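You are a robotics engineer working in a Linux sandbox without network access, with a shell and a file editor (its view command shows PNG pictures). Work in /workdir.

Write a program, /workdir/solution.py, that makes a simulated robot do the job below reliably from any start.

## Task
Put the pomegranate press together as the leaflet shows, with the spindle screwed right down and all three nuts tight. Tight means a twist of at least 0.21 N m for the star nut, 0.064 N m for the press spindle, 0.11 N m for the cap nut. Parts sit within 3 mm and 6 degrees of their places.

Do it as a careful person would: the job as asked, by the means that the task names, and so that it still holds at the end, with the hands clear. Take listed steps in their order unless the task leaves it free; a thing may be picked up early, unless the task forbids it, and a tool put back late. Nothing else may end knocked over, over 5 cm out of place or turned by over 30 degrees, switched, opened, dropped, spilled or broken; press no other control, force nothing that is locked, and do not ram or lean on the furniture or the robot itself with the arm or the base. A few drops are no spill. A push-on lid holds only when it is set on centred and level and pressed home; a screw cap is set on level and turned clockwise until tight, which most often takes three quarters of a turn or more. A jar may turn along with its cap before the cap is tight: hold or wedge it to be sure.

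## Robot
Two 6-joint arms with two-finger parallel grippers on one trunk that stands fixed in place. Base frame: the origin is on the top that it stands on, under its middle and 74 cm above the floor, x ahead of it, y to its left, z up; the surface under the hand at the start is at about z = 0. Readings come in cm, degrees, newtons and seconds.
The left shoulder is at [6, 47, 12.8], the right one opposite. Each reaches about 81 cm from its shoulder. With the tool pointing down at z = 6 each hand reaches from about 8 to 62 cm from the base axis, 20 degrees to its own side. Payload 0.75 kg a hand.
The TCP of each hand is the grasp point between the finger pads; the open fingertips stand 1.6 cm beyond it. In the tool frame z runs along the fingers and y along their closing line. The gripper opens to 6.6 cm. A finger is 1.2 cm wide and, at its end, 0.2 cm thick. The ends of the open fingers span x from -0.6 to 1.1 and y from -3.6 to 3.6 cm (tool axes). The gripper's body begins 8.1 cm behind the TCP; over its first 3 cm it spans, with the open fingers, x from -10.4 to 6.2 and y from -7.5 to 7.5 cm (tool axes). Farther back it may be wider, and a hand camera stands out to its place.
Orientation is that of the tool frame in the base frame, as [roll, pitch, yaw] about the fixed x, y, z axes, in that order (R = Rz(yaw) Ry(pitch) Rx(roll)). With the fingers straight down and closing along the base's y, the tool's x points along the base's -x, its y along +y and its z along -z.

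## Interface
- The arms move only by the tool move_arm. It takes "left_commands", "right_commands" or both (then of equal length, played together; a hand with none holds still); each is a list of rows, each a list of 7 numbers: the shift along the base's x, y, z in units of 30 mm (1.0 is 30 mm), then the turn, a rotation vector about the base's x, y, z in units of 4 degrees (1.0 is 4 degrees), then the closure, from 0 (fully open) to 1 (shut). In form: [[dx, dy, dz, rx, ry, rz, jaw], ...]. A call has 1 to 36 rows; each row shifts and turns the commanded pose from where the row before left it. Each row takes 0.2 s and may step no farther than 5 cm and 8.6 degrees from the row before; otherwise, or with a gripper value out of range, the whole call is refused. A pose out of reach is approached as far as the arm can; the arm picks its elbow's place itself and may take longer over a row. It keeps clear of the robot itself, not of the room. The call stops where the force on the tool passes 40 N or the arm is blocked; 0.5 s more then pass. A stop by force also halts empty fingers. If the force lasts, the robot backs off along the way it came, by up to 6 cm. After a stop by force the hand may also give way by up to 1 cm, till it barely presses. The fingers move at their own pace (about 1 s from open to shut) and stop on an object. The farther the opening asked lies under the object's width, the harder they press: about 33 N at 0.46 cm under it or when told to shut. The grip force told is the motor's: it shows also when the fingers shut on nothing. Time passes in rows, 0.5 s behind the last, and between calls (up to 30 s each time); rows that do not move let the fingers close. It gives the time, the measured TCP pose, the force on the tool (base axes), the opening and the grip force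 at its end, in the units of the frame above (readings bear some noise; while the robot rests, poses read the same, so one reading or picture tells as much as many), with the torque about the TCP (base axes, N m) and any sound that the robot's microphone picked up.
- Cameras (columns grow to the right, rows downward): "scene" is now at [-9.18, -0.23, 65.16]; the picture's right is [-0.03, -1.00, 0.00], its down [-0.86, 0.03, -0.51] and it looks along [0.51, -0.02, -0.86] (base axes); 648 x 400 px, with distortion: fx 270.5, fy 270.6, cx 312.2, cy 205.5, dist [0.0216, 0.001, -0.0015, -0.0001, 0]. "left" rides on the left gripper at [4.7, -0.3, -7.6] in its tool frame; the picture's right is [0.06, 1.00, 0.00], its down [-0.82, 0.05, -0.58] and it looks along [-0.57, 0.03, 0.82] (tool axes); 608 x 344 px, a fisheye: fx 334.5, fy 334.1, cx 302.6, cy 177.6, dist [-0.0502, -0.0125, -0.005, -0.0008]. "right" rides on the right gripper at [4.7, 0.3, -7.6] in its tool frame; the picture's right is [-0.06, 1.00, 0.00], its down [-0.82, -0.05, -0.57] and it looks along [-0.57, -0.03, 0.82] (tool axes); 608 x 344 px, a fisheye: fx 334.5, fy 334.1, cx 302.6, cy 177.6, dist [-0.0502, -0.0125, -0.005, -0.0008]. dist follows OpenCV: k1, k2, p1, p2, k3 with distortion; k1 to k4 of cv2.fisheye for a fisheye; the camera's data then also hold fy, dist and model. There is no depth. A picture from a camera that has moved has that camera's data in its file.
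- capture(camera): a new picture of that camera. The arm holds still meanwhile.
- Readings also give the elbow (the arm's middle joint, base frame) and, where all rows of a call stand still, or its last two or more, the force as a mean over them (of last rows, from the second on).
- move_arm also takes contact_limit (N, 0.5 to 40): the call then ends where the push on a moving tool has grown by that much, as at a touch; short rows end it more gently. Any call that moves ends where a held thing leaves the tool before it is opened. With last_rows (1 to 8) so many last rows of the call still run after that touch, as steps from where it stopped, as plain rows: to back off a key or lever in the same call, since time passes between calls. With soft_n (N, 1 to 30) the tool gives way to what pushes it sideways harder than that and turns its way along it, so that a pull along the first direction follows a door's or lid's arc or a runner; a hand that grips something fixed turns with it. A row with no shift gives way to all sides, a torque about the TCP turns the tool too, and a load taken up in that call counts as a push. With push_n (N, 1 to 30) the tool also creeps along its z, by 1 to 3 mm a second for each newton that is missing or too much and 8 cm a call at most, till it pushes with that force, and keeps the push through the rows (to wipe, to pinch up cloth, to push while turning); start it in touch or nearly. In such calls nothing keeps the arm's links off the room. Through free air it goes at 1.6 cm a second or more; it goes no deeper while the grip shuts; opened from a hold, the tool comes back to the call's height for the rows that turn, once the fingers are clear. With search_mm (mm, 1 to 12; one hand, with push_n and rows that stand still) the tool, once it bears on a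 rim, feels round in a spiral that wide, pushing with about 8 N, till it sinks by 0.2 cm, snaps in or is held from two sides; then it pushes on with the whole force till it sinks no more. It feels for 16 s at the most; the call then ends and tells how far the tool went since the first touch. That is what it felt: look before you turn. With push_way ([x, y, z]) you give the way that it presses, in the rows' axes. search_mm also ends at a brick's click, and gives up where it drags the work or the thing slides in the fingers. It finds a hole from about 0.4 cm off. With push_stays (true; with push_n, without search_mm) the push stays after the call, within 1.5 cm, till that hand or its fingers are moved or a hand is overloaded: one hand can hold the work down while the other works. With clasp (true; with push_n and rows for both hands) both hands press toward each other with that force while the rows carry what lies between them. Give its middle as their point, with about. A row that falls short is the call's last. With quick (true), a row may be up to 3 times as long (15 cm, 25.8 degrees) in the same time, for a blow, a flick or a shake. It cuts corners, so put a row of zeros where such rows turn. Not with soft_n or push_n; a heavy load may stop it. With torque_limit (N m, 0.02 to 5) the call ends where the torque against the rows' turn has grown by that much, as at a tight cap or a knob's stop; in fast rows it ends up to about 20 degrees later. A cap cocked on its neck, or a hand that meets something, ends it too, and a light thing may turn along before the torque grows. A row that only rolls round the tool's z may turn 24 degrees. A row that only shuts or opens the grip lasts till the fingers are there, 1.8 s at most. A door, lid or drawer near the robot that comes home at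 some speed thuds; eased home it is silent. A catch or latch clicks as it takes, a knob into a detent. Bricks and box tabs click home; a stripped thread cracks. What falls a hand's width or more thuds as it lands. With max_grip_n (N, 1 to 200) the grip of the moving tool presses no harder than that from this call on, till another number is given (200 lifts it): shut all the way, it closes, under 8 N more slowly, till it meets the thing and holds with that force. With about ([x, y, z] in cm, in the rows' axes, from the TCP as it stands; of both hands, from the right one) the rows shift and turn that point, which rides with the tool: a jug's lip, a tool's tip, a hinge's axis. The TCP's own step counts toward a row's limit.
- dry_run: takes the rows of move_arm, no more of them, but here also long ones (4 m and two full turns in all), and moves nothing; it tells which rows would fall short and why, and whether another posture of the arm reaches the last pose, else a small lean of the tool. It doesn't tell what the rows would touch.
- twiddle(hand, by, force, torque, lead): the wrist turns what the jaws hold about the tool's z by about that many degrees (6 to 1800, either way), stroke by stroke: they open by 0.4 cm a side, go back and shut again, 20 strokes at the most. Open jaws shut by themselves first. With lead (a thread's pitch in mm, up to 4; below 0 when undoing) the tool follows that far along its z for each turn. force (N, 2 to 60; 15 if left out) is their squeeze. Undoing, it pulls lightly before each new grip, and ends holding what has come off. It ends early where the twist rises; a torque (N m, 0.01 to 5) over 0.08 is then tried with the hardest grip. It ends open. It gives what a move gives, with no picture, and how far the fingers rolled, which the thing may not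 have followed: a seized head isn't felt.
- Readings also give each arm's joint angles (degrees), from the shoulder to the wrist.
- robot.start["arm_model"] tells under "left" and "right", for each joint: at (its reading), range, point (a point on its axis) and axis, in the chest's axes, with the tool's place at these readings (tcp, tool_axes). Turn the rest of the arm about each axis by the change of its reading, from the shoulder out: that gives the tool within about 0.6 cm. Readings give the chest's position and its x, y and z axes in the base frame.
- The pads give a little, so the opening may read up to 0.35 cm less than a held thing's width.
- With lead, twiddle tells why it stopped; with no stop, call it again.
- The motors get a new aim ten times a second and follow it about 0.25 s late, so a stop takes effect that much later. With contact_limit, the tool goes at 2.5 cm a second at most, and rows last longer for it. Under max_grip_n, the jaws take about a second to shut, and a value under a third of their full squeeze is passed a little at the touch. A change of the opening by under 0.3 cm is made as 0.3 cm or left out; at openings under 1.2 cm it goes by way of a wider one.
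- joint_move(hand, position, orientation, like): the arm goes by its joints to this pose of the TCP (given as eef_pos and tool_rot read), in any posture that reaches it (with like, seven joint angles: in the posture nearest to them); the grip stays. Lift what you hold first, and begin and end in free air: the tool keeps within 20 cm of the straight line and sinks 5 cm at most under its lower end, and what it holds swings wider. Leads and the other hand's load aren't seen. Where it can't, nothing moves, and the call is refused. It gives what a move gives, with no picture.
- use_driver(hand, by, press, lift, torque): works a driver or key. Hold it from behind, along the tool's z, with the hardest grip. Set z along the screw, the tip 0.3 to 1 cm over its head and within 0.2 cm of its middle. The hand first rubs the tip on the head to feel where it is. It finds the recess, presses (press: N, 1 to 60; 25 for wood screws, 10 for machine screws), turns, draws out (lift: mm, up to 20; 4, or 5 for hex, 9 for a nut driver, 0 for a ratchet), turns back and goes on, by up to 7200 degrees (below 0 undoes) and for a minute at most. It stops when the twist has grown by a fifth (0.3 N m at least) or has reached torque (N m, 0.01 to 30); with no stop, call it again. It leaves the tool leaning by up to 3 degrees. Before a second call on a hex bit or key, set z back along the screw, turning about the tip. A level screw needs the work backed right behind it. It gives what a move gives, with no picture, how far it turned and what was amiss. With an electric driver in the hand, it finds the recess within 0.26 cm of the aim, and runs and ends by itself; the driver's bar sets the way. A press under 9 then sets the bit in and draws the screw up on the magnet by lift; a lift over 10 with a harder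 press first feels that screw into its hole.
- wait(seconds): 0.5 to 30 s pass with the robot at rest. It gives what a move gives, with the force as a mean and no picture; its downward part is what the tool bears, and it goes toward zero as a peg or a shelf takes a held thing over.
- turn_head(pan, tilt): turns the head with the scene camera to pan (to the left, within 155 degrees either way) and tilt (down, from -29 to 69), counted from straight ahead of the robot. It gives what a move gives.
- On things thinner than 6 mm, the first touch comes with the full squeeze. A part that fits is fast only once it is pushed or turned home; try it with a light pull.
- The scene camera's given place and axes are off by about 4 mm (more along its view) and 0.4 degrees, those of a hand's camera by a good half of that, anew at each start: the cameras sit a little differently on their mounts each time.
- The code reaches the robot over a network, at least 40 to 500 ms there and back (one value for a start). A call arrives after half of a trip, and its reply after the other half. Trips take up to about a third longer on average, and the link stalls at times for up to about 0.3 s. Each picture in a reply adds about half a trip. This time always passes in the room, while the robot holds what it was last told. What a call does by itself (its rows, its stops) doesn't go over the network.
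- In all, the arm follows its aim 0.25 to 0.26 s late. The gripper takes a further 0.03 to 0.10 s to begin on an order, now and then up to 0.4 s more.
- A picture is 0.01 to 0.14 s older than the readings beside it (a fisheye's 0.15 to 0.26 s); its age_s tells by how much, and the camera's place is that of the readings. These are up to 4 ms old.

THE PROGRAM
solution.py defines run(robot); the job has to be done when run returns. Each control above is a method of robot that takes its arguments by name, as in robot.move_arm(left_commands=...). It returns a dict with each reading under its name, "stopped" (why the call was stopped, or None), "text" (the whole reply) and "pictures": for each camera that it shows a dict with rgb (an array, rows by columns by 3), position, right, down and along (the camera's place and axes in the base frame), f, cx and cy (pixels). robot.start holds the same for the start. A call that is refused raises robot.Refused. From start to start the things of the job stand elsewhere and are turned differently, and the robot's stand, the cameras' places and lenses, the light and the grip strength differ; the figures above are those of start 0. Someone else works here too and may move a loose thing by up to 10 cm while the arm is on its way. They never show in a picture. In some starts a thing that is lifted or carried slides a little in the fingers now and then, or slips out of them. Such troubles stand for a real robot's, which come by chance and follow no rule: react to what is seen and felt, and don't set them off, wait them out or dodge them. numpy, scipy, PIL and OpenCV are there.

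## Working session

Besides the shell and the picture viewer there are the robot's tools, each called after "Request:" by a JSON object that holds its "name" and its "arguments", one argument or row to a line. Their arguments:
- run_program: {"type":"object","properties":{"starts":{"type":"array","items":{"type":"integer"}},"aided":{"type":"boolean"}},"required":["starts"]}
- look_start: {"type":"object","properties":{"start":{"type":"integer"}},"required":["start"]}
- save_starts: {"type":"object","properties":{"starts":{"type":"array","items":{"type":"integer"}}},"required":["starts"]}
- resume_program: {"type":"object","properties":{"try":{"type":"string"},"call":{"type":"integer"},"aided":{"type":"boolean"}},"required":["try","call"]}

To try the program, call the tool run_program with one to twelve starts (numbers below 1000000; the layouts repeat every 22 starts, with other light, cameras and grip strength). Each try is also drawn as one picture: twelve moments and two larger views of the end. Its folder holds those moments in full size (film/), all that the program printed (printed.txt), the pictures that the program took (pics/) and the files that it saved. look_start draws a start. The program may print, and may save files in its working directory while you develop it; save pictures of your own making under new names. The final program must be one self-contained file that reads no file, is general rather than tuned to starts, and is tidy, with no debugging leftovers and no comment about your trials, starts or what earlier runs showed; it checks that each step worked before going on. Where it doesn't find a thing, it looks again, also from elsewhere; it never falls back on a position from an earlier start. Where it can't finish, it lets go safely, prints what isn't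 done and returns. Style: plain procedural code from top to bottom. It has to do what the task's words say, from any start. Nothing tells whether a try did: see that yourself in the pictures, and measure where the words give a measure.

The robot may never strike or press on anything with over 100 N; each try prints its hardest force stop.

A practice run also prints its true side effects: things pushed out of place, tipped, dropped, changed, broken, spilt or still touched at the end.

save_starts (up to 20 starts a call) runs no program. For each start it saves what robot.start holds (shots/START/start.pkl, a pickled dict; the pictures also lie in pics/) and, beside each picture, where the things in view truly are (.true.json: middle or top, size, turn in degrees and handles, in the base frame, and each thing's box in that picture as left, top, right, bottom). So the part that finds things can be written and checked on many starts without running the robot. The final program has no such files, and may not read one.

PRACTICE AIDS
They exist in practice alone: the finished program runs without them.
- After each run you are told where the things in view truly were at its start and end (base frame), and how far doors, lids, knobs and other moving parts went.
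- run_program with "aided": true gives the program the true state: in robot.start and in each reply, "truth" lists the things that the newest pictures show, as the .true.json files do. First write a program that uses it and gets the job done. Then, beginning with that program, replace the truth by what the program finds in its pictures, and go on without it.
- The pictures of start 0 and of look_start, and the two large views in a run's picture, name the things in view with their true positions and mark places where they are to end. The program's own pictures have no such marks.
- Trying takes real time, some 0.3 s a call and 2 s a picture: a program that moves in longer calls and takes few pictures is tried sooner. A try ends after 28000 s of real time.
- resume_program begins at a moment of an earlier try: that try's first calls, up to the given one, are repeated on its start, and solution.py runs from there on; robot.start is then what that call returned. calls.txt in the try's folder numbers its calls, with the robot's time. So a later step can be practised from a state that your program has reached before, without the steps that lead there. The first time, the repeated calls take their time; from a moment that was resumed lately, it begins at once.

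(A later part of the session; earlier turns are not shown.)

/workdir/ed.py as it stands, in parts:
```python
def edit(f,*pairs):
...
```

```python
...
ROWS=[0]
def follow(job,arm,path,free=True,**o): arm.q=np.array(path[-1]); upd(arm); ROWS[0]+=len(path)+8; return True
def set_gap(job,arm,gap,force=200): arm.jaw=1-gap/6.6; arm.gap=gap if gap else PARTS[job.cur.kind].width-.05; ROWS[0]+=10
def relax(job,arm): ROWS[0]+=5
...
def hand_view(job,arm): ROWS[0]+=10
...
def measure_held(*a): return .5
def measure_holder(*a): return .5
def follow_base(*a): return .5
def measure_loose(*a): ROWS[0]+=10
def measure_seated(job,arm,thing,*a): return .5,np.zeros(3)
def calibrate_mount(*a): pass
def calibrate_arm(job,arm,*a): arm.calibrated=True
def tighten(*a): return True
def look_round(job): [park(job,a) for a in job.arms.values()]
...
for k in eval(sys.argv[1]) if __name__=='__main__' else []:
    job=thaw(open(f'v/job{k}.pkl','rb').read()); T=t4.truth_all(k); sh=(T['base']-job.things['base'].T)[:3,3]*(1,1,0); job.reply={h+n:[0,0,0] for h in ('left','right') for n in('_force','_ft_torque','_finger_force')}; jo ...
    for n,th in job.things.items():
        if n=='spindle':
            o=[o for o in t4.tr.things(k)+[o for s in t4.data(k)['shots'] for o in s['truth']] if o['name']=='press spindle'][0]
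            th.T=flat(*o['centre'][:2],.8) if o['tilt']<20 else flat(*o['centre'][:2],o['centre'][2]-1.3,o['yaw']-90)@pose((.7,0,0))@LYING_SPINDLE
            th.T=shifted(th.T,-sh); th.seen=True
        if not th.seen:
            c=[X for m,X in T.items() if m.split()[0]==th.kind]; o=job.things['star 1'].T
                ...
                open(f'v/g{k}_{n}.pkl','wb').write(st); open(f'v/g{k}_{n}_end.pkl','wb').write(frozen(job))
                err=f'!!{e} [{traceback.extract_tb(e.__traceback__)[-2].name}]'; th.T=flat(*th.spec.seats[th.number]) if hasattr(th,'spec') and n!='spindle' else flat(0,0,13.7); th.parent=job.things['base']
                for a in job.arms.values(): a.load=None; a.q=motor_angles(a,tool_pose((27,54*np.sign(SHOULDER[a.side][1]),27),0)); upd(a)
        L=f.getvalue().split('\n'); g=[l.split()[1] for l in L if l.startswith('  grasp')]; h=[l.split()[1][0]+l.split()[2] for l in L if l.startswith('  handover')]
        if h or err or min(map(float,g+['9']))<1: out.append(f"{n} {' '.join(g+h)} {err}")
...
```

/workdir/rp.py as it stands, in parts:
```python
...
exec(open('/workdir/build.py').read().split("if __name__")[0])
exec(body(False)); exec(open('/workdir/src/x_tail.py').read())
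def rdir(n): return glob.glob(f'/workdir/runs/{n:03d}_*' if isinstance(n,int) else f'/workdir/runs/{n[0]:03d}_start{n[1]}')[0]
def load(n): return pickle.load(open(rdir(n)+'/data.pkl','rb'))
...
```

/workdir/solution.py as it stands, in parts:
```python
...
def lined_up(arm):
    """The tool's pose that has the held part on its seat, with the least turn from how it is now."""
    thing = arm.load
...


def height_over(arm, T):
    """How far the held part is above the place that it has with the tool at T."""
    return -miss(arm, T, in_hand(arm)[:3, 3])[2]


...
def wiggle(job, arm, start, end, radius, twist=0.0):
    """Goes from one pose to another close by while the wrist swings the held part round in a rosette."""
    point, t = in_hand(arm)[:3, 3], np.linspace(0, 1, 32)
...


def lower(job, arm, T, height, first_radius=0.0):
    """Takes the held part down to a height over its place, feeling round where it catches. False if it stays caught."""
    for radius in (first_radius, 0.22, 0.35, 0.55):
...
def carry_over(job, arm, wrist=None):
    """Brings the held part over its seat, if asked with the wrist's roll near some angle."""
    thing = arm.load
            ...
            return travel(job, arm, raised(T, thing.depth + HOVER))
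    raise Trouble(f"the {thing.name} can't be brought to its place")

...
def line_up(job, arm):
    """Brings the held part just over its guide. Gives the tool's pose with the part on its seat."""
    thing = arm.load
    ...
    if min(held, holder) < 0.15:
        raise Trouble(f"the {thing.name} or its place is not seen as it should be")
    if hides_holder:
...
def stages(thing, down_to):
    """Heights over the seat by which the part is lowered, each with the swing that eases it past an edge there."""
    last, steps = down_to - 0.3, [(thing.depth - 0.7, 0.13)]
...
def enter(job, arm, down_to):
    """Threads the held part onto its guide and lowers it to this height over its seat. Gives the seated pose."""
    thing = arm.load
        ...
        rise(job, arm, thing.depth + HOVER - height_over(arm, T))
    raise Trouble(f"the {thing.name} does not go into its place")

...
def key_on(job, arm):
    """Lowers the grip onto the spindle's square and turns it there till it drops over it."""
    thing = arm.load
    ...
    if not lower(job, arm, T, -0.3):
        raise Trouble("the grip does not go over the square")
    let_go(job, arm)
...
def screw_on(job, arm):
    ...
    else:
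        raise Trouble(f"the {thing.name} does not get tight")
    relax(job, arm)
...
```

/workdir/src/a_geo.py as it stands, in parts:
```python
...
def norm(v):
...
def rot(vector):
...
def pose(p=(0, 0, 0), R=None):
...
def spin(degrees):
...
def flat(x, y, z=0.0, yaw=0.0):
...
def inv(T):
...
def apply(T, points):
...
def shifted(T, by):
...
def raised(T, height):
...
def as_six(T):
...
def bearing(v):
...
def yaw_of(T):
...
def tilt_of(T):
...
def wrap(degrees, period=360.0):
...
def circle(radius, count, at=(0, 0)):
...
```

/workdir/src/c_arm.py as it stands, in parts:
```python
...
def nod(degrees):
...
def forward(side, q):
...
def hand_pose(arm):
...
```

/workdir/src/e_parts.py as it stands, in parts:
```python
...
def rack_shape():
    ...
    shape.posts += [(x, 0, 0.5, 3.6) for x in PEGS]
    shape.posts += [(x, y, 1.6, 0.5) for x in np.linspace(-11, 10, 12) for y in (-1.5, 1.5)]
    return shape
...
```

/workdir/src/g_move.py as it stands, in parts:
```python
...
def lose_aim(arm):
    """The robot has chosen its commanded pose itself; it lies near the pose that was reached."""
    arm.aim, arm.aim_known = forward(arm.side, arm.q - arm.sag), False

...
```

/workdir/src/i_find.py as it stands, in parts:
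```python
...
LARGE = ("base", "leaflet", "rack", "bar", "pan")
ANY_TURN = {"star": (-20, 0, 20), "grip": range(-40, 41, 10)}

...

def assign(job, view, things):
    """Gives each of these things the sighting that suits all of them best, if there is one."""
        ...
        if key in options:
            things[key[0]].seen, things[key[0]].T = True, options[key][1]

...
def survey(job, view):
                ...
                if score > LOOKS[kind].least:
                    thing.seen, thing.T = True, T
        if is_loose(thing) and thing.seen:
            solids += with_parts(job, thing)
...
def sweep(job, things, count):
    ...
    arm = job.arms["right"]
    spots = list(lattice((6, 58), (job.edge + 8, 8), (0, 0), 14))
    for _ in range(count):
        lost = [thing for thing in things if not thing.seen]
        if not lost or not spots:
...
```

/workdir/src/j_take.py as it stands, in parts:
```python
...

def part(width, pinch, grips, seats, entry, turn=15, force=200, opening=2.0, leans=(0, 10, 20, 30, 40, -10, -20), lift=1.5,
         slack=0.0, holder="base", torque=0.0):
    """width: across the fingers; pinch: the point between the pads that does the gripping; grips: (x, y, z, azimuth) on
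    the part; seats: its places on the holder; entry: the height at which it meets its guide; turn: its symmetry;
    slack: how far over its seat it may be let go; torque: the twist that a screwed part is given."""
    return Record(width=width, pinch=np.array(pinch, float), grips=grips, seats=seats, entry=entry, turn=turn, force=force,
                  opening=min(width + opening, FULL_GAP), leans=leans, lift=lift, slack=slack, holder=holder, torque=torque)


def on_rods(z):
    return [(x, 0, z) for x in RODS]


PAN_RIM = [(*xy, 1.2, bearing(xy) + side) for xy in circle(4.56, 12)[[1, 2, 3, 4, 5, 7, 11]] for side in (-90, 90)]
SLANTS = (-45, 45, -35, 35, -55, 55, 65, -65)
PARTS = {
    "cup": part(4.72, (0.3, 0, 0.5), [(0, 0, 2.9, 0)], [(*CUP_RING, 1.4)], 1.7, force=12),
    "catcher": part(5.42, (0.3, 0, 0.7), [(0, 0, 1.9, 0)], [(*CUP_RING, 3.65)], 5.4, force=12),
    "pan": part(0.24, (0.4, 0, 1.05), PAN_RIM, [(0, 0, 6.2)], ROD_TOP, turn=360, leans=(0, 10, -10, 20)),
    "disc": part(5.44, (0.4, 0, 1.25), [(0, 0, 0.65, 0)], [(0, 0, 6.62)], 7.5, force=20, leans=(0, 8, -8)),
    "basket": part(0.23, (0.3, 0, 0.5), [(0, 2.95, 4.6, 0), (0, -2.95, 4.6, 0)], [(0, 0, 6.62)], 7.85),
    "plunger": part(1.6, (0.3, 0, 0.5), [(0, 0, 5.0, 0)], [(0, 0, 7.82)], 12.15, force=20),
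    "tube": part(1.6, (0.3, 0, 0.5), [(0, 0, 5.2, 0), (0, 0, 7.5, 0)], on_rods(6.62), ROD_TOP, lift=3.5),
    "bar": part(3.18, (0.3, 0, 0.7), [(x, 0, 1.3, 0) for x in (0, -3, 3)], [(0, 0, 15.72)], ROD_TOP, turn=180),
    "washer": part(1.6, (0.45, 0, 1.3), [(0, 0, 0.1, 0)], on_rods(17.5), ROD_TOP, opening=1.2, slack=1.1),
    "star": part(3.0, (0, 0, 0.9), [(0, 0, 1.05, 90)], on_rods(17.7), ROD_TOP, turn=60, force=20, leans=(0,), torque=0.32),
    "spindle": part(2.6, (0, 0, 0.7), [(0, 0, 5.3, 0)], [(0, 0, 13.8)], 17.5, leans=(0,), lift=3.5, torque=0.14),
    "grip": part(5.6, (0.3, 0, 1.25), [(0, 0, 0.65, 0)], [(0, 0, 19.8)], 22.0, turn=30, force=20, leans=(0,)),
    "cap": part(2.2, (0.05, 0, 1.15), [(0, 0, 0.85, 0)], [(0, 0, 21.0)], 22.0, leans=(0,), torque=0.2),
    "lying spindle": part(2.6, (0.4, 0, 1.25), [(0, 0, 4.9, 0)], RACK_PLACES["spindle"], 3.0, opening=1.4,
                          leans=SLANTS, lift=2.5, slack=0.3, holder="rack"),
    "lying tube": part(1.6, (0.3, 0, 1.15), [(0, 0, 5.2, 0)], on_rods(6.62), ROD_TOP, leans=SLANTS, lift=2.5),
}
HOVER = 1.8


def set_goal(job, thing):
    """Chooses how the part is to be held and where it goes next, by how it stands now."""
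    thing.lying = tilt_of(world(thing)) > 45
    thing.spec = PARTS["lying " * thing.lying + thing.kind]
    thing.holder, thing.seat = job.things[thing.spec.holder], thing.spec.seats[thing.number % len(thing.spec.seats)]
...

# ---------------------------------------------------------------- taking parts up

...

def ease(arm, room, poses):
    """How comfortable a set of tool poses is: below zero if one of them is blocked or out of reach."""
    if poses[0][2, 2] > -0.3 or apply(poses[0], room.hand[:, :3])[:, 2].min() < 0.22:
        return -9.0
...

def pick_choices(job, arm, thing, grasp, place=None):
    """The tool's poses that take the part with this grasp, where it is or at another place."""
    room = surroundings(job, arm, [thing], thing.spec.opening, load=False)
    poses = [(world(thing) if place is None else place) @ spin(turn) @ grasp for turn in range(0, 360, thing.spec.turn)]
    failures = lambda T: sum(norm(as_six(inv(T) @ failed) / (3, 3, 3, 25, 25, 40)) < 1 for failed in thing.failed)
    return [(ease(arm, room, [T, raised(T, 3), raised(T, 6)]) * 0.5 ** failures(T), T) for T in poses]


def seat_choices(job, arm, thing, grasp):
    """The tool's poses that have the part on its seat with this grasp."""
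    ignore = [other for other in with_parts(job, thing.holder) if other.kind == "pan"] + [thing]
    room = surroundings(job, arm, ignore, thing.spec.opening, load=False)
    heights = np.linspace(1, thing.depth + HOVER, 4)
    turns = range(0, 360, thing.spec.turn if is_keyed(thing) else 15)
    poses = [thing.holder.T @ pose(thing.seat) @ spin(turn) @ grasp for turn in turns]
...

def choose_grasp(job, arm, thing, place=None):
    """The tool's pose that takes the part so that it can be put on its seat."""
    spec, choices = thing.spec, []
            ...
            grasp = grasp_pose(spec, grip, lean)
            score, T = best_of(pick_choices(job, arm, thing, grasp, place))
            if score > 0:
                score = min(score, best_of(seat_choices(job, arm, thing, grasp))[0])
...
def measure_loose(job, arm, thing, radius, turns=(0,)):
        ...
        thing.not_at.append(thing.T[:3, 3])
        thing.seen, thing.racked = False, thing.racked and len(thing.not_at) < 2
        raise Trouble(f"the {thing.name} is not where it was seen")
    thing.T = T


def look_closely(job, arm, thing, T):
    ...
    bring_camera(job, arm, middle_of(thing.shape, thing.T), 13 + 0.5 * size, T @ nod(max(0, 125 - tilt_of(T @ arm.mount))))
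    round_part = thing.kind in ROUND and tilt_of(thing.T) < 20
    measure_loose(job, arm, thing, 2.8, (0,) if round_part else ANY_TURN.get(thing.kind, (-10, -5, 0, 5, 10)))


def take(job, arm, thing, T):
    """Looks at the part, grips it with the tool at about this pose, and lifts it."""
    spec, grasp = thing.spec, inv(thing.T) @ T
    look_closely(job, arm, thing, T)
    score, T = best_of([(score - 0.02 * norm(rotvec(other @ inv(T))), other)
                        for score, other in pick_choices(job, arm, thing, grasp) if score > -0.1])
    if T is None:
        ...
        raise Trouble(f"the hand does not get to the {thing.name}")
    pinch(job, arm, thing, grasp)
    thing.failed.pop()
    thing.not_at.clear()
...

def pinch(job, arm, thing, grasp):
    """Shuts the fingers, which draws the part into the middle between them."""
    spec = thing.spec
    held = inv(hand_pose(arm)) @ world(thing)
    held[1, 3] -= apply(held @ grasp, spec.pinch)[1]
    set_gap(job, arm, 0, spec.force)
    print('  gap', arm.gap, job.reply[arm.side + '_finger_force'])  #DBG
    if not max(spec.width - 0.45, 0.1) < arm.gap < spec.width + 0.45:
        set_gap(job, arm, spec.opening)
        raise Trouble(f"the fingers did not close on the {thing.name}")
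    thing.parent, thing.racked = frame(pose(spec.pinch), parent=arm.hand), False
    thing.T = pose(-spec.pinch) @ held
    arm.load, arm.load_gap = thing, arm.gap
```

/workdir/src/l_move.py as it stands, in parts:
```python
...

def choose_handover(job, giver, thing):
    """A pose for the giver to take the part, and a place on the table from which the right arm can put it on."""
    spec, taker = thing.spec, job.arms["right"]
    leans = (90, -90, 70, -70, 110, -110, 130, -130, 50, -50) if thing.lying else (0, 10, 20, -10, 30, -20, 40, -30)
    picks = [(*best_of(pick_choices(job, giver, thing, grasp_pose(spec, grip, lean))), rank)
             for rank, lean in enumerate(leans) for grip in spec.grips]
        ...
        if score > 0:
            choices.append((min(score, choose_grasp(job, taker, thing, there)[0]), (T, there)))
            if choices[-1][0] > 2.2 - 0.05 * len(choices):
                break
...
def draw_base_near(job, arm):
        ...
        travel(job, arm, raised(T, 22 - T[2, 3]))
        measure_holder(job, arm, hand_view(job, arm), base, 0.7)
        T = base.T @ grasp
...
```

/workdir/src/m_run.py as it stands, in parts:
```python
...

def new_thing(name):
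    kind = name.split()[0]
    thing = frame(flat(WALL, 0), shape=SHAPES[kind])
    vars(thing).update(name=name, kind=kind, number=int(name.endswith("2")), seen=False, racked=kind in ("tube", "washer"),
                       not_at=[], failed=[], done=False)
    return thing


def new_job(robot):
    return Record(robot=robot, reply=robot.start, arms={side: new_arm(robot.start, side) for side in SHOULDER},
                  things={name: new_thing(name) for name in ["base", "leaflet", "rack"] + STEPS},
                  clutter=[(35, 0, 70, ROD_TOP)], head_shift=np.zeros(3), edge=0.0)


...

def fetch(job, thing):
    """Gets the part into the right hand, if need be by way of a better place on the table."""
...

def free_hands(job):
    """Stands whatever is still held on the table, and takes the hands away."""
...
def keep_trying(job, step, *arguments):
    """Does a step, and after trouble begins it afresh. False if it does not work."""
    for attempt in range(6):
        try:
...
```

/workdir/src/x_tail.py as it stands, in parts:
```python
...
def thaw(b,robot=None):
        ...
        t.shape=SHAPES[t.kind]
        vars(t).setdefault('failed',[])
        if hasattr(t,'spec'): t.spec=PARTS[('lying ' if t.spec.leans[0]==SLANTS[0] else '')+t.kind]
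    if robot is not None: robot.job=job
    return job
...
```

View /workdir/v/o.png

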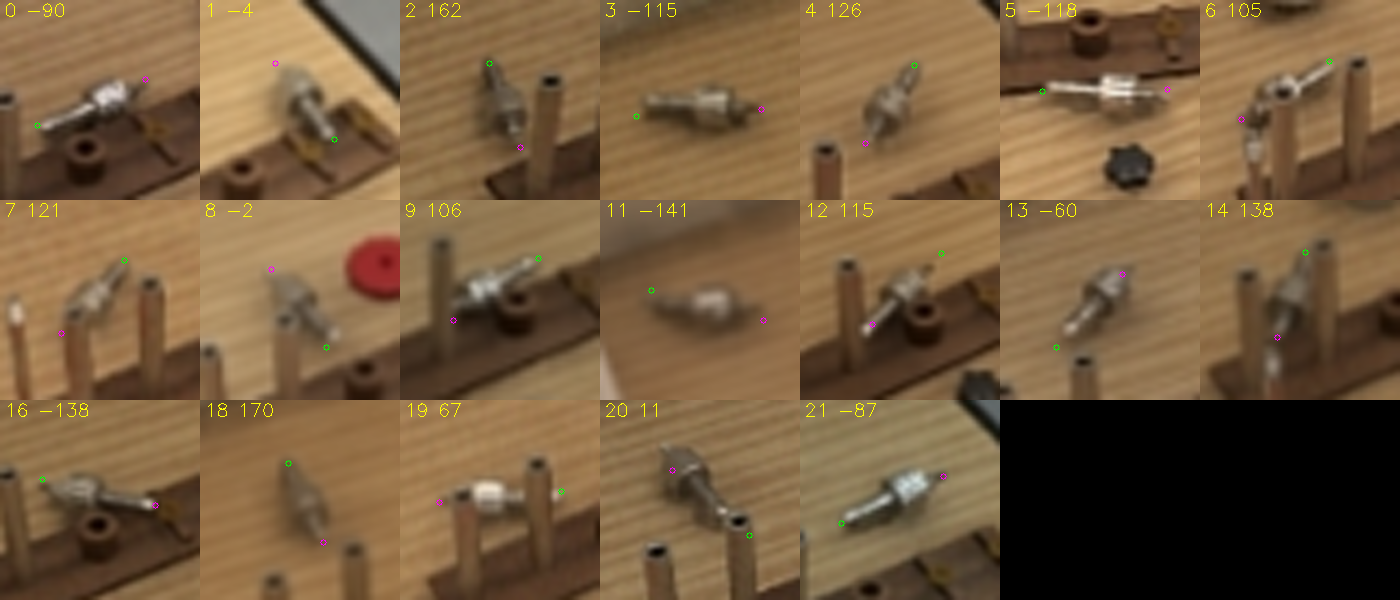

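```bash
cd /workdir && cp -r src old/src_before_screw && python - <<'E'
from ed import edit
import re
# ---- taking
s=open('src/j_take.py').read()
a=s.index('def part('); b=s.index('# ---------------------------------------------------------------- taking parts up')
s=s[:a]+'''def part(width, pinch, grips, seats, entry, turn=15, force=200, opening=2.0, leans=(0, 10, 20, 30, 40, -10, -20),
         lift=1.5, slack=0.0):
    """width: across the fingers; pinch: the point between the pads that does the gripping; grips: (x, y, z, azimuth) on
    the part; seats: its places on the base; entry: the height at which it meets its guide; turn: its symmetry;
    slack: how far over its seat it is let go."""
    return Record(width=width, pinch=np.array(pinch, float), grips=grips, seats=seats, entry=entry, turn=turn,
                  force=force, opening=min(width + opening, FULL_GAP), leans=leans, lift=lift, slack=slack)


def on_rods(z):
    return [(x, 0, z) for x in RODS]


BESIDE_EARS = [(*xy, 1.2, bearing(xy) + side) for xy in circle(4.56, 12)[[1, 5, 7, 11]] for side in (-90, 90)]
SLANTS = (45, 55, 35, 65, 25, -45, -55, -35, -65)
PARTS = {
    "cup": part(4.72, (0.3, 0, 0.5), [(0, 0, 2.9, 0)], [(*CUP_RING, 1.4)], 1.7, force=12),
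    "catcher": part(5.42, (0.3, 0, 0.7), [(0, 0, 1.9, 0)], [(*CUP_RING, 3.65)], 5.4, force=12),
    "pan": part(0.24, (0.4, 0, 1.05), BESIDE_EARS, [(0, 0, 6.2)], ROD_TOP, turn=360, leans=(0, 10, -10, 20)),
    "disc": part(5.44, (0.4, 0, 1.25), [(0, 0, 0.65, 0)], [(0, 0, 6.62)], 7.5, force=20, leans=(0, 8, -8)),
    "basket": part(0.23, (0.3, 0, 0.5), [(0, 2.95, 4.6, 0), (0, -2.95, 4.6, 0)], [(0, 0, 6.62)], 7.85),
    "plunger": part(1.6, (0.3, 0, 0.5), [(0, 0, 5.0, 0)], [(0, 0, 7.82)], 12.15, force=20),
    "tube": part(1.6, (0.3, 0, 0.5), [(0, 0, 5.2, 0), (0, 0, 7.5, 0)], on_rods(6.62), ROD_TOP, lift=3.5),
    "bar": part(3.18, (0.3, 0, 0.7), [(x, 0, 1.3, 0) for x in (0, -3, 3)], [(0, 0, 15.72)], ROD_TOP, turn=180),
    "washer": part(1.6, (0.45, 0, 1.3), [(0, 0, 0.1, 0)], on_rods(17.5), ROD_TOP, opening=1.2, slack=1.1),
    "star": part(3.0, (0.2, 0, 0.9), [(0, 0, 1.15, 90)], on_rods(17.7), ROD_TOP, turn=60, force=20, opening=1.6,
                 leans=(0, 10, -10, 20), slack=0.9),
    "spindle": part(2.6, (0.3, 0, 0.9), [(0, 0, 5.0, 0)], [(0, 0, 13.8)], 17.5, opening=1.4, leans=SLANTS, lift=3.5,
                    slack=1.5),
    "grip": part(5.6, (0.3, 0, 1.25), [(0, 0, 0.65, 0)], [(0, 0, 19.8)], 22.0, turn=30, force=20, leans=(0, 8, -8)),
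    "cap": part(2.2, (0.3, 0, 1.15), [(0, 0, 0.85, 0)], [(0, 0, 21.0)], 22.0, leans=(0, 10, -10), slack=0.65),
    "lying tube": part(1.6, (0.3, 0, 1.15), [(0, 0, 5.2, 0)], on_rods(6.62), ROD_TOP, leans=SLANTS, lift=2.5),
}
BY_THE_SHAFT = part(1.13, (0.4, 0, 1.15), [(0, 0, z, 0) for z in (2.6, 1.9, 1.2)], [], 0, opening=1.0, lift=2.5)
HOVER = 1.8


def set_goal(thing):
    """Chooses how the part is to be held and where it goes, by how it stands now."""
    thing.lying = tilt_of(world(thing)) > 45 or thing.kind == "spindle"
    thing.spec = PARTS.get("lying " * thing.lying + thing.kind, PARTS[thing.kind])
    thing.seat = thing.spec.seats[thing.number]
    thing.depth = thing.spec.entry - thing.seat[2]


'''+s[b:]
open('src/j_take.py','w').write(s)
edit('src/j_take.py',
('''def ease(arm, room, poses):''','''def ease(arm, room, poses, floor=0.0):'''),
('''[:, 2].min() < 0.22:''','''[:, 2].min() < floor + 0.22:'''),
('''def pick_choices(job, arm, thing, grasp, place=None):
    """The tool's poses that take the part with this grasp, where it is or at another place."""
    room = surroundings(job, arm, [thing], thing.spec.opening, load=False)
    poses = [(world(thing) if place is None else place) @ spin(turn) @ grasp for turn in range(0, 360, thing.spec.turn)]
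    failures = lambda T: sum(norm(as_six(inv(T) @ failed) / (3, 3, 3, 25, 25, 40)) < 1 for failed in thing.failed)
    return [(ease(arm, room, [T, raised(T, 3), raised(T, 6)]) * 0.5 ** failures(T), T) for T in poses]
''','''def room_for(job, arm, thing, spec):
    """The surroundings of the open hand at a part. The fingers may reach into the pan once that is on the base."""
    pan = job.things["pan"]
    return surroundings(job, arm, [thing] + [pan] * pan.done, spec.opening, load=False)


def pick_choices(job, arm, thing, spec, grasp, place):
    """The tool's poses that take the part from this place with this grasp. Those that have failed count less."""
    room, floor = room_for(job, arm, thing, spec), min(apply(place, thing.shape.corners)[:, 2].min(), 0)
    choices = []
    for turn in range(0, 360, spec.turn):
        T = place @ spin(turn) @ grasp
        failures = sum(norm(as_six(inv(T) @ failed) / (3, 3, 3, 25, 25, 40)) < 1 for failed in thing.failed)
        choices.append((ease(arm, room, [T, raised(T, 3), raised(T, 6)], floor) * 0.5 ** failures, T))
    return choices
'''),
('''    ignore = [other for other in with_parts(job, thing.holder) if other.kind == "pan"] + [thing]
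    room = surroundings(job, arm, ignore, thing.spec.opening, load=False)
    heights = np.linspace(1, thing.depth + HOVER, 4)
''','''    room = room_for(job, arm, thing, thing.spec)
    heights = np.linspace(1, thing.depth + HOVER, 4)
'''),
('''def choose_grasp(job, arm, thing, place=None):
    """The tool's pose that takes the part so that it can be put on its seat."""''','''def choose_grasp(job, arm, thing, place):
    """The tool's pose that takes the part from this place so that it can be put on its seat."""'''),
('''pick_choices(job, arm, thing, grasp, place))
            if score''','''pick_choices(job, arm, thing, spec, grasp, place))
            if score'''),
('''        thing.seen, thing.racked = False, thing.racked and len(thing.not_at) < 2
        raise Trouble(f"the {thing.name} is not where it was seen")
    thing.T = T
''','''        thing.seen, thing.racked = False, thing.racked and len(thing.not_at) < 2
        raise Trouble(f"the {thing.name} is not where it was seen")
    thing.T, thing.measured = T, True
'''),
('''    round_part = thing.kind in ROUND and tilt_of(thing.T) < 20
    measure_loose(job, arm, thing, 2.8, (0,) if round_part else ANY_TURN.get(thing.kind, (-10, -5, 0, 5, 10)))
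''','''    if tilt_of(thing.T) > 20:
        turns = (-10, -5, 0, 5, 10, 173, 180, 187)
    else:
        turns = (0,) if thing.kind in ROUND else ANY_TURN.get(thing.kind, (-10, -5, 0, 5, 10))
    measure_loose(job, arm, thing, 2.8, turns)
'''),
('''def take(job, arm, thing, T):
    """Looks at the part, grips it with the tool at about this pose, and lifts it."""
    spec, grasp = thing.spec, inv(thing.T) @ T
''','''def take(job, arm, thing, spec, T):
    """Looks at the part, grips it with the tool at about this pose, and lifts it."""
    grasp = inv(thing.T) @ T
'''),
('''pick_choices(job, arm, thing, grasp) if score''','''pick_choices(job, arm, thing, spec, grasp, thing.T) if score'''),
('''    pinch(job, arm, thing, grasp)
''','''    pinch(job, arm, thing, spec, grasp)
'''),
('''def pinch(job, arm, thing, grasp):
    """Shuts the fingers, which draws the part into the middle between them."""
    spec = thing.spec
''','''def close_on(job, arm, thing, spec, force):
    """Shuts the fingers, and makes sure that they have the part between them."""
    set_gap(job, arm, 0, force)
    if not max(spec.width - 0.45, 0.1) < arm.gap < spec.width + 0.45:
        set_gap(job, arm, spec.opening)
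        raise Trouble(f"the fingers did not close on the {thing.name}")


def pinch(job, arm, thing, spec, grasp):
    """Takes hold of the part, which draws it into the middle between the fingers."""
'''),
('''    set_gap(job, arm, 0, spec.force)
    print('  gap', arm.gap, job.reply[arm.side + '_finger_force'])  #DBG
    if not max(spec.width - 0.45, 0.1) < arm.gap < spec.width + 0.45:
        set_gap(job, arm, spec.opening)
        raise Trouble(f"the fingers did not close on the {thing.name}")
    thing.parent, thing.racked = frame(pose(spec.pinch), parent=arm.hand), False
''','''    close_on(job, arm, thing, spec, spec.force)
    print('  gap', arm.gap, job.reply[arm.side + '_finger_force'])  #DBG
    thing.parent, thing.racked, thing.measured = frame(pose(spec.pinch), parent=arm.hand), False, False
'''))
# ---- finding
edit('src/i_find.py',
('''ANY_TURN = {"star": (-20, 0, 20), "grip": range(-40, 41, 10)}''','''ANY_TURN = {"star": (-20, 0, 20), "grip": range(-40, 41, 10), "spindle": (-30, 0, 30)}'''),
('''def assign(job, view, things):''','''def note_place(thing, T):
    """Takes over where a thing is seen, unless it still lies where it was measured from close by."""
    if not (thing.seen and thing.measured and norm((T - thing.T)[:2, 3]) < 1.2):
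        thing.T, thing.seen, thing.measured = T, True, False


def assign(job, view, things):'''),
('''            things[key[0]].seen, things[key[0]].T = True, options[key][1]''','''            note_place(things[key[0]], options[key][1])'''),
('''                    thing.seen, thing.T = True, T
        if is_loose''','''                    note_place(thing, T)
        if is_loose'''),
('''    spots = list(lattice((6, 58), (job.edge + 8, 8), (0, 0), 14))
''','''    spots = list(lattice((6, 58), (job.edge + 8, 8), (0, 0), 14))
    spots += [thing.T[:3, 3] * (1, 1, 0) for thing in things if not thing.seen and thing.T[0, 3] < WALL]
'''))
edit('src/e_parts.py',('''shape.posts += [(x, y, 1.6, 0.5) for x''','''shape.posts += [(x, y, 1.55, 0.78) for x'''))
edit('src/g_move.py',('''    arm.aim, arm.aim_known = forward(arm.side, arm.q - arm.sag), False''','''    arm.aim, arm.aim_known = forward(arm.side, arm.q - np.maximum(arm.sag - arm.play, 0) * BEARS_WEIGHT), False'''))
E
cat > src/k_put.py <<'E'
from j_take import *
# ---------------------------------------------------------------- putting parts on

GOOD_MATCH, POOR_MATCH = 0.3, 0.15


def measure_held(job, arm, view, radius):
    """Fits the held part to a picture. Where it fits badly, it may have swung between the pads."""
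    hold, found = arm.load.parent, []
    start, hold.sigma = hold.T, np.array([0.2, 0.1, 0.2, 1.5, 3, 3])
    for swing in (0, -7, 7, -15, 15, -25, 25):
        hold.prior = hold.T = start @ nod(swing)
        match = search(view, hold, [arm.load], [], radius, (-4, 0, 4) if is_keyed(arm.load) else (0,))
        found.append((match * (0.75 if swing else 1), match, hold.T))
        if found[0][0] > GOOD_MATCH:
            break
    _, match, hold.T = best_of(found)
    hold.sigma = np.zeros(6)
    return match


def measure_base(job, arm, view, radius):
    """Fits the base, with the parts on it, to a picture. Where it fits badly, it may have been pushed aside."""
    base, found = job.things["base"], []
    start = flat(*base.T[:2, 3], 0, yaw_of(base.T))
    for reach, turns, weight in ((radius, (0,), 1), (3.0, range(-18, 19, 3), 0.85)):
        base.prior = base.T = start
        base.sigma = np.array([reach, reach, 0.12, 0.25, 0.25, 2 * reach])
        match = search(view, base, with_parts(job, base), [arm.load] if arm.load else [], reach, turns)
        found.append((match * weight, match, base.T))
        if match > GOOD_MATCH:
            break
    _, match, base.T = best_of(found)
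    base.sigma = np.zeros(6)
    return match


def turn_on_seat(thing):
    turn = yaw_of(inv(thing.holder.T) @ world(thing))
    return round(turn / thing.spec.turn) * thing.spec.turn if is_keyed(thing) else turn


def lined_up(arm):
    """The tool's pose that has the held part on its seat, with the least turn from how it is now."""
    thing = arm.load
    return thing.holder.T @ flat(*thing.seat, turn_on_seat(thing)) @ inv(in_hand(arm))


def height_over(arm, T):
    """How far the held part is above the place that it has with the tool at T."""
    return -miss(arm, T, in_hand(arm)[:3, 3])[2]


def wiggle(job, arm, start, end, radius, twist=0.0):
    """Goes from one pose to another close by while the wrist swings the held part round in a rosette."""
    point, t = in_hand(arm)[:3, 3], np.linspace(0, 1, 32)
    swing = radius * np.sin(np.pi * t) ** 0.7
    offsets = np.c_[swing * np.cos(7.5 * np.pi * t), swing * np.sin(7.5 * np.pi * t), twist * np.sin(4 * np.pi * t)]
    J = np.array([-miss(arm, hand_pose(arm), point, arm.q + 0.1 * np.eye(6)[j])[[0, 1, 5]] for j in (3, 4, 5)]).T / 0.1
    path = arm.q + np.linspace(fine_step(arm, start, point), fine_step(arm, end, point), 32)
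    path[:, 3:] += np.clip(np.linalg.solve(J, offsets.T).T, -20, 20)
    follow(job, arm, list(path), free=False)


def lower(job, arm, T, height, first_radius=0.0):
    """Takes the held part down to a height over its place, feeling round where it catches. False if it stays caught."""
    for radius in (first_radius, 0.22, 0.35, 0.55):
        if radius:
            twist = 7 * radius * (arm.load.kind in ("pan", "bar", "grip"))
            wiggle(job, arm, raised(T, height_over(arm, T) - 0.05), raised(T, height), radius, twist)
        else:
            slide(job, arm, raised(T, height), 0.4, free=False)
        print('   down', round(height, 2), radius, round(height_over(arm, T), 2), miss(arm, T, in_hand(arm)[:3, 3])[:2], job.reply[arm.side + '_force'])  #DBG
        if height_over(arm, T) < max(height, -0.05) + 0.45:
            return True
    return False


def carry_over(job, arm, wrist=None):
    """Brings the held part over its seat, if asked with the wrist's roll near some angle."""
    thing = arm.load
    choices = [(score - (0 if wrist is None else abs(motor_angles(arm, T)[5] - wrist) / 60), T)
               for score, T in seat_choices(job, arm, thing, inv(in_hand(arm))) if score > -0.2]
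    room = surroundings(job, arm)
    for _, T in sorted(choices, key=lambda choice: -choice[0])[:6]:
        if plan(arm, room, raised(T, thing.depth + HOVER), 0.9):
            return travel(job, arm, raised(T, thing.depth + HOVER))
    raise Trouble(f"the {thing.name} can't be brought to its place")


def look_past_load(job, arm, view):
    """A picture from a little aside, where the held part hides less of the base."""
    base, here, room = job.things["base"], hand_pose(arm), surroundings(job, arm)
    choices = []
    for shift in lattice((-9, 9), (-9, 9), (0, 0), 3):
        if ease(arm, room, [shifted(here, shift)]) > 0.5:
            shown = visible_edges(view, frame(shifted(base.T, -shift), shape=base.shape), [arm.load])
            choices.append((len(shown.index) - 5 * norm(shift), shifted(here, shift)))
    if choices:
        slide(job, arm, best_of(choices)[1])
    return hand_view(job, arm)


def line_up(job, arm):
    """Brings the held part just over its guide. Gives the tool's pose with the part on its seat."""
    thing = arm.load
    hides_base = thing.kind == "pan"
    view = hand_view(job, arm)
    held = measure_held(job, arm, view, 0.7)
    base = measure_base(job, arm, look_past_load(job, arm, view) if hides_base else view, 0.8)
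    print('  line up', round(held, 2), round(base, 2), as_six(thing.parent.T))  #DBG
    if held < 0.12 or base < 0.2:
        raise Trouble(f"the {thing.name} or its place is not seen as it should be")
    if hides_base or norm(miss(arm, lined_up(arm))[:2]) > 1:
        slide(job, arm, raised(lined_up(arm), thing.depth + HOVER))
    slide(job, arm, raised(lined_up(arm), thing.depth + 0.6), 0.5)
    view = hand_view(job, arm)
    thing.held_match = measure_held(job, arm, view, 0.25)
    if not hides_base:
        measure_base(job, arm, view, 0.25)
    debug_truth(job, arm)  #DBG
    T = lined_up(arm)
    settle(job, arm, raised(T, thing.depth + 0.3), in_hand(arm)[:3, 3])
    return T


def stages(thing, down_to):
    """Heights over the seat by which the part is lowered, each with the swing that eases it past an edge there."""
    last, steps = down_to - 0.3, [(thing.depth - 0.7, 0.13)]
    if thing.spec.entry == ROD_TOP:
        steps += [(THREAD_END + 0.3 - thing.seat[2], 0), (THREAD_END - 0.6 - thing.seat[2], 0.16)]
    steps += [(height, 0) for height in np.arange(steps[-1][0] - 1.6, last + 0.5, -1.6)]
    steps = [step for step in steps if step[0] > last + 0.05]
    return steps + [(last, 0 if steps else 0.13)]


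def stays_level(job, arm):
    """A part with two holes tips between the pads if one of them has missed its rod."""
    before = in_hand(arm)
    match = measure_held(job, arm, hand_view(job, arm), 0.3)
    print('   level', round(match, 2), round(arm.load.held_match, 2), as_six(inv(before) @ in_hand(arm)))  #DBG
    return match > 0.55 * arm.load.held_match and tilt_of(inv(before) @ in_hand(arm)) < 4


def enter(job, arm, down_to):
    """Threads the held part onto its guide and lowers it to this height over its seat. Gives the seated pose."""
    thing = arm.load
    first, *others = stages(thing, down_to)
    for _ in range(3):
        T = line_up(job, arm)
        entered = lower(job, arm, T, *first) and (not is_keyed(thing) or stays_level(job, arm))
        if entered and all(lower(job, arm, T, *stage) for stage in others):
            return T
        rise(job, arm, thing.depth + HOVER - height_over(arm, T))
    raise Trouble(f"the {thing.name} does not go into its place")


def twist_of(job, arm):
    """The torque against turning clockwise."""
    return -float(np.dot(job.reply[arm.side + "_ft_torque"], hand_pose(arm)[:3, 2]))


def find_square(job, arm):
    """Lowers the grip onto the spindle's square and turns it there till it drops over it."""
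    T = enter(job, arm, 1.5)
    slide(job, arm, raised(T, 0.6), 0.4, free=False)
    top = max(height_over(arm, T), 1.15)
    for _ in range(27):
        if height_over(arm, T) < top - 0.3 or twist_of(job, arm) > 0.16:
            break
        before, T = T, T @ in_hand(arm) @ spin(-7) @ inv(in_hand(arm))
        wiggle(job, arm, raised(before, top - 0.6), raised(T, top - 0.7), 0.11)
        print('   keying', round(top, 2), round(height_over(arm, T), 2), round(miss(arm, T)[5], 1), round(twist_of(job, arm), 2))  #DBG
    if not lower(job, arm, lined_up(arm) @ spin(-1), -0.3):
        raise Trouble("the grip does not go over the square")


def put_on(job, arm):
    """Puts the held part on the base and lets go of it."""
    thing = arm.load
    if thing.kind == "grip":
        carry_over(job, arm, wrist=-60)
        find_square(job, arm)
    else:
        carry_over(job, arm)
        enter(job, arm, thing.spec.slack)
    relax(job, arm)
    thing.T, thing.parent, arm.load = raised(flat(*thing.seat, turn_on_seat(thing)), thing.spec.slack), thing.holder, None
    set_gap(job, arm, thing.spec.opening - 0.6)
    rise(job, arm, 3)


def measure_seated(job, arm, thing):
    """Fits the base and a part on it to a new picture. Gives the part's match and its pose on the base."""
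    view, found = hand_view(job, arm), []
    thing.parent = None
    if measure_base(job, arm, view, 0.4) > POOR_MATCH:
        for height in (0, 0.6, 1.2):
            body = frame(raised(flat(*thing.seat, yaw_of(thing.T)), height), parent=thing.holder, shape=thing.shape)
            body.name = thing.name  #DBG
            body.sigma = np.array([0.1, 0.1, 0.4, 1, 1, 0 if thing.kind in ROUND else 10])
            others = [other for other in with_parts(job, thing.holder) if other is not thing]
            match = search(view, body, [body], others, 0.4, ANY_TURN.get(thing.kind, (0,)))
            found.append((match * (1 if height <= thing.spec.slack else 0.8), body.T))
    thing.parent = thing.holder
    print('  seated', *[f'{m:.2f}@{T[2, 3] - thing.seat[2]:.2f}' for m, T in found], best_of(found + [(0, thing.T)])[1][:2, 3] - thing.seat[:2], truly(job, thing))  #DBG
    return best_of(found + [(0, thing.T)])


def check_seated(job, arm, thing):
    """Makes sure, if need be from several sides, that the part is on its seat. If it is not, it counts as loose again."""
    looks, turn = [], yaw_of(thing.T)
    for side in (None, 0, 70, -70):
        if side is not None:
            middle = middle_of(thing.shape, world(thing))
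            bring_camera(job, arm, middle, 18, tool_pose(middle, bearing(middle - SHOULDER[arm.side]) + side))
        match, T = measure_seated(job, arm, thing)
        height = T[2, 3] - thing.seat[2]
        in_place = -0.6 < height < thing.spec.slack + 0.55 and tilt_of(T) < 4
        in_place &= norm(T[:2, 3] - thing.seat[:2]) < 0.45 and not (is_keyed(thing) and abs(wrap(yaw_of(T) - turn)) > 5)
        looks.append((match, T))
        if in_place and match > (0.18 if side is None else POOR_MATCH):
            thing.T = flat(*thing.seat, turn if is_keyed(thing) else yaw_of(T))
            thing.T = raised(thing.T, max(height, 0) * (thing.kind in THREADS))
            return
    match, T = best_of(looks)
    thing.T, thing.parent, thing.seen = thing.holder.T @ T, None, match > 0.22
    thing.measured = thing.seen
    raise Trouble(f"the {thing.name} is not on its seat")


# ---------------------------------------------------------------- screwing

STROKE = 150.0
THREADS = {"star": Record(tight=0.21, height=1.85), "spindle": Record(tight=0.064, height=5.8),
           "cap": Record(tight=0.11, height=2.0)}


def upright_over(arm, thing, xy):
    """The tool's pose for turning a screwed part whose axis is at xy on the base."""
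    point = (*xy, thing.seat[2] + THREADS[thing.kind].height)
    poses = [thing.holder.T @ tool_pose(point, azimuth) for azimuth in (90, -90)]
    poses = [(-abs(q[5]), T) for T in poses for q in [motor_angles(arm, T)] if within_limits(q)]
    if not poses:
        raise Trouble(f"the {thing.name} is out of reach")
    return best_of(poses)[1]


def straddle(job, arm, thing):
    """Puts the open fingers round a screwed part, with the wrist's axis on the part's."""
    set_gap(job, arm, thing.spec.width + 1.5)
    approach(job, arm, raised(upright_over(arm, thing, thing.seat[:2]), 3.5))
    if not arm.aim_known:
        regain_aim(job, arm)
    for height in (1.0, 0.0):
        match, T = measure_seated(job, arm, thing)
        trusted = match > 0.2 and norm(T[:2, 3] - thing.seat[:2]) < 0.35
        goal = raised(upright_over(arm, thing, T[:2, 3] if trusted else thing.seat[:2]), height)
        slide(job, arm, goal, 0.5)
        settle(job, arm, goal, (0, 0, 0.7), 0.05 + 0.1 * height)
    relax(job, arm)


def run_down(job, arm, thing):
    """Turns the part in long strokes till it meets its seat. The light grip slips there before the base can turn."""
    spec = thing.spec
    for _ in range(11):
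        roll(job, arm, -STROKE - arm.q[5])
        close_on(job, arm, thing, spec, 15 / spec.width)
        free = roll(job, arm, STROKE - arm.q[5], torque_limit=0.06)
        print('   stroke', round(arm.q[5]), arm.gap, round(twist_of(job, arm), 2), job.reply[arm.side + '_force'], job.reply[arm.side + '_finger_force'])  #DBG
        set_gap(job, arm, spec.width + 1.1)
        if not free:
            break


def tighten(job, arm, thing, wanted):
    """Turns on in small steps with a hard grip, bearing down so that the base stays put. Gives the twist reached."""
    close_on(job, arm, thing, thing.spec, 200)
    follow(job, arm, [motor_angles(arm, raised(hand_pose(arm), -0.5))], free=False)
    twists, reached = [0.0, 0.0], 0.0
    for step in range(16):
        roll(job, arm, 3)
        twists.append(twist_of(job, arm))
        reached = max(reached, np.mean(twists[-3:]))
        if reached >= wanted or (step > 8 and reached < 0.08):
            break
    print('   tighten', round(reached, 2), np.array(twists[2:]), arm.gap, job.reply[arm.side + '_force'], job.reply[arm.side + '_finger_force'])  #DBG
    relax(job, arm)
    set_gap(job, arm, thing.spec.width + 1.5)
    return reached


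def screw_down(job, arm, thing):
    """Screws a part that rests on its thread right down. The twist aimed at allows for the wrist's own friction."""
    tight, twist, snug = THREADS[thing.kind].tight, 0.0, False
    for _ in range(10):
        straddle(job, arm, thing)
        if snug:
            twist = tighten(job, arm, thing, tight + 0.1)
        else:
            run_down(job, arm, thing)
        rise(job, arm, 3.5)
        snug = not snug or twist > 0.1
        if twist > tight + 0.075:
            thing.T = flat(*thing.seat, yaw_of(thing.T))
            measure_seated(job, arm, thing)  #DBG
            return
    raise Trouble(f"the {thing.name} does not get tight")
E
python - <<'E'
from ed import edit
edit('/workdir/src/l_move.py',
('''def choose_handover(job, giver, thing):
    """A pose for the giver to take the part, and a place on the table from which the right arm can put it on."""
    spec, taker = thing.spec, job.arms["right"]
''','''def choose_handover(job, giver, thing, spec):
    """A pose for the giver to take the part, and a place on the table from which the right arm can put it on."""
    taker = job.arms["right"]
'''),
('''pick_choices(job, giver, thing, grasp_pose(spec, grip, lean))), rank)''','''pick_choices(job, giver, thing, spec, grasp_pose(spec, grip, lean), thing.T)), rank)'''),
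('''(T, there)))
            if choices''','''(spec, T, there)))
            if choices'''),
('''measure_holder(job, arm, hand_view(job, arm), base, 0.7)''','''measure_base(job, arm, hand_view(job, arm), 0.7)'''))
s=open('/workdir/src/m_run.py').read()
a=s.index('def fetch('); b=s.index('def free_hands(')
s=s[:a]+'''def move_aside(job, thing, score):
    """Takes the part to a place on the table where the right hand gets a better hold of it, if there is one."""
    right, left = job.arms["right"], job.arms["left"]
    park(job, right)
    giver = left if thing.T[1, 3] > -10 else right
    if not giver.calibrated:
        calibrate_mount(job, giver)
        calibrate_arm(job, giver, thing, 5)
    holds = [thing.spec] + [BY_THE_SHAFT] * (thing.kind == "spindle")
    better, way = best_of([choose_handover(job, giver, thing, spec) for spec in holds])
    print('  handover', giver.side, round(better, 2), way and (way[0].width, way[2][:2, 3]))  #DBG
    if better > max(score, 0):
        spec, T, place = way
        take(job, giver, thing, spec, T)
        set_down(job, giver, place)
        park(job, left)


def fetch(job, arm, thing):
    """Gets the part into the hand, so that it can be put on its seat."""
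    if not thing.seen:
        find(job, thing)
    set_goal(thing)
    job.clutter = [post for post in job.clutter if norm(post[:2] - middle_of(thing.shape, thing.T)[:2]) > 5]
    score, T = choose_grasp(job, arm, thing, thing.T)
    print('  grasp', round(score, 2))  #DBG
    if score < 0.6:
        move_aside(job, thing, score)
        score, T = choose_grasp(job, arm, thing, thing.T)
    if score <= 0:
        raise Trouble(f"the {thing.name} can't be taken")
    take(job, arm, thing, thing.spec, T)


def fit_part(job, thing):
    """Goes on with a part from wherever it is now: on the table, in the hand or on its seat."""
    arm = job.arms["right"]
    if is_loose(thing):
        if thing.name == "tube 1":
            draw_base_near(job, arm)
        fetch(job, arm, thing)
    if arm.load is thing:
        put_on(job, arm)
    check_seated(job, arm, thing)
    if thing.kind in THREADS:
        screw_down(job, arm, thing)
    thing.done = True


'''+s[b:]
open('/workdir/src/m_run.py','w').write(s)
edit('/workdir/src/m_run.py',
('''def new_thing(name):
    kind = name.split()[0]
    thing = frame(flat(WALL, 0), shape=SHAPES[kind])
    vars(thing).update(name=name, kind=kind, number=int(name.endswith("2")), seen=False, racked=kind in ("tube", "washer"),
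                       not_at=[], failed=[], done=False)
    return thing


def new_job(robot):
    return Record(robot=robot, reply=robot.start, arms={side: new_arm(robot.start, side) for side in SHOULDER},
                  things={name: new_thing(name) for name in ["base", "leaflet", "rack"] + STEPS},
                  clutter=[(35, 0, 70, ROD_TOP)], head_shift=np.zeros(3), edge=0.0)
''','''def new_thing(name, holder):
    kind = name.split()[0]
    thing = frame(flat(WALL, 0), shape=SHAPES[kind])
    vars(thing).update(name=name, kind=kind, number=int(name.endswith("2")), holder=holder, seen=False, measured=False,
                       racked=kind in ("tube", "washer"), not_at=[], failed=[], done=False)
    return thing


def new_job(robot):
    base = new_thing("base", None)
    things = {"base": base, **{name: new_thing(name, base) for name in ["leaflet", "rack"] + STEPS}}
    return Record(robot=robot, reply=robot.start, arms={side: new_arm(robot.start, side) for side in SHOULDER},
                  things=things, clutter=[(35, 0, 70, ROD_TOP)], head_shift=np.zeros(3), edge=0.0)
'''),('for attempt in range(6):','for attempt in range(8):'))
edit('/workdir/src/x_tail.py',
('''        vars(t).setdefault('failed',[])
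        if hasattr(t,'spec'): t.spec=PARTS[('lying ' if t.spec.leans[0]==SLANTS[0] else '')+t.kind]
''','''        vars(t).setdefault('failed',[]); vars(t).setdefault('measured',False); t.holder=job.things['base']
        if hasattr(t,'spec'): t.spec=PARTS.get('lying '*t.lying+t.kind,PARTS[t.kind])
'''))
edit('/workdir/ghost.py',
('''PARTS[job.cur.kind].width-.05''','''3.0'''),
('''def measure_holder(*a): return .5''','''def measure_base(*a): return .5
def close_on(job,arm,thing,spec,force): arm.jaw=1; arm.gap=spec.width; ROWS[0]+=10'''),
('''def measure_seated(job,arm,thing,*a): return .5,np.zeros(3)''','''def measure_seated(job,arm,thing,*a): return .5,flat(*thing.seat,yaw_of(thing.T))'''),
('''def tighten(*a): return True''','''def tighten(*a): return 1
SP=pickle.load(open('v/spindles.pkl','rb'))
for k in (12,16): SP[k]=SP[k]@pose((0,0,4.1))@pose(R=rot((180,0,0)))@pose((0,0,-4.1))'''),
('''            o=[o for o in t4.tr.things(k)+[o for s in t4.data(k)['shots'] for o in s['truth']] if o['name']=='press spindle'][0]
            th.T=flat(*o['centre'][:2],.8) if o['tilt']<20 else flat(*o['centre'][:2],o['centre'][2]-1.3,o['yaw']-90)@pose((.7,0,0))@LYING_SPINDLE
            th.T=shifted(th.T,-sh); th.seen=True
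''','''            th.T=shifted(SP[k],-sh); th.seen=True
'''),
('''l.split()[1][0]+l.split()[2] for''','''l.split()[1][0]+l.split()[2]+l.split()[3][:4] for'''),
(''' if hasattr(th,'spec') and n!='spindle' else flat(0,0,13.7); th.parent=job.things['base']''','''; th.parent=job.things['base']; th.done=True'''))
E
time sh both.sh ghost.py
```

```text
0 16 1399 ['pan -9 l1.39(0.2 ', 'plunger -9 l2.0(1.6 ', 'spindle -9 r2.09(1.1 ', 'grip -9 r1.52(5.6 ']
1 13 1337 ['pan -0.58 l1.74(0.2 ', 'disc -9 l2.41(5.4 ', 'washer 1 0.02 r-9None ', 'washer 2 0.14 r-9None ']
2 10 1254 ['grip -9 r1.43(5.6 ']
3 10 1233 ['plunger -9 l2.0(1.6 ']
4 10 1235 ['pan -9 l1.68(0.2 ']
5 19 1313 ['pan -0.6 l1.73(0.2 ', 'spindle 0.09 r2.04(1.1 ', 'grip -9 r1.74(5.6 ']
6 11 1275 ['pan -9 l1.68(0.2 ']
7 10 1303 ['disc -9 l2.41(5.4 ', 'DRAG', 'grip -9 r1.4(5.6 ']
8 12 1359 ['disc -9 l2.41(5.4 ', 'basket -9 l3.0(0.2 ', 'plunger -9 l2.0(1.6 ']
9 11 1221 ['spindle -9 r2.17(1.1 ']
10 13 1308 ['pan -9 l1.69(0.2 ', 'disc -9 l2.41(5.4 ']
11 12 1279 ['pan -9 l1.69(0.2 ', 'grip -9 r1.43(5.6 ']
12 15 1358 ['pan -9 l1.7(0.2 ', 'DRAG', 'spindle -9 r2.1(1.1 ', 'grip -9 r1.43(5.6 ']
13 17 1457 ['pan -9 l1.72(0.2 ', 'disc -9 l2.41(5.4 ', 'plunger -9 l2.0(1.6 ', 'DRAG', 'spindle -9 r2.15(2.6 ']
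14 18 1340 ['pan -0.79 l1.69(0.2 ', 'spindle 0.14 r2.29(1.1 ', 'grip -9 r1.63(5.6 ']
15 15 1450 ['pan -9 l1.66(0.2 ', 'disc -9 l2.41(5.4 ', 'plunger -9 l2.0(1.6 ', 'DRAG', 'cap -9 r1.43(2.2 ']
16 23 1443 ['pan -9 l1.7(0.2 ', 'disc -9 l2.41(5.4 ', 'plunger -9 l2.0(1.6 ', 'DRAG', 'spindle -9 r0.36(1.1 ']
17 12 1312 ['pan -0.58 l1.69(0.2 ', 'disc -9 l2.41(5.4 ']
18 13 1382 ['pan -9 l1.69(0.2 ', 'disc -9 l2.41(5.4 ', 'DRAG', 'grip -9 r1.42(5.6 ']
19 12 1319 ['pan -9 l1.68(0.2 ', 'disc -9 l2.41(5.4 ']
20 16 1427 ['pan -9 l1.67(0.2 ', 'disc -9 l2.41(5.4 ', 'DRAG', 'spindle -9 r2.19(1.1 ']
21 13 1284 ['disc -9 l2.41(5.4 ', 'cap -9 r1.12(2.2 ']
real	2m47.131s
user	5m2.089s
sys	0m0.530s
```

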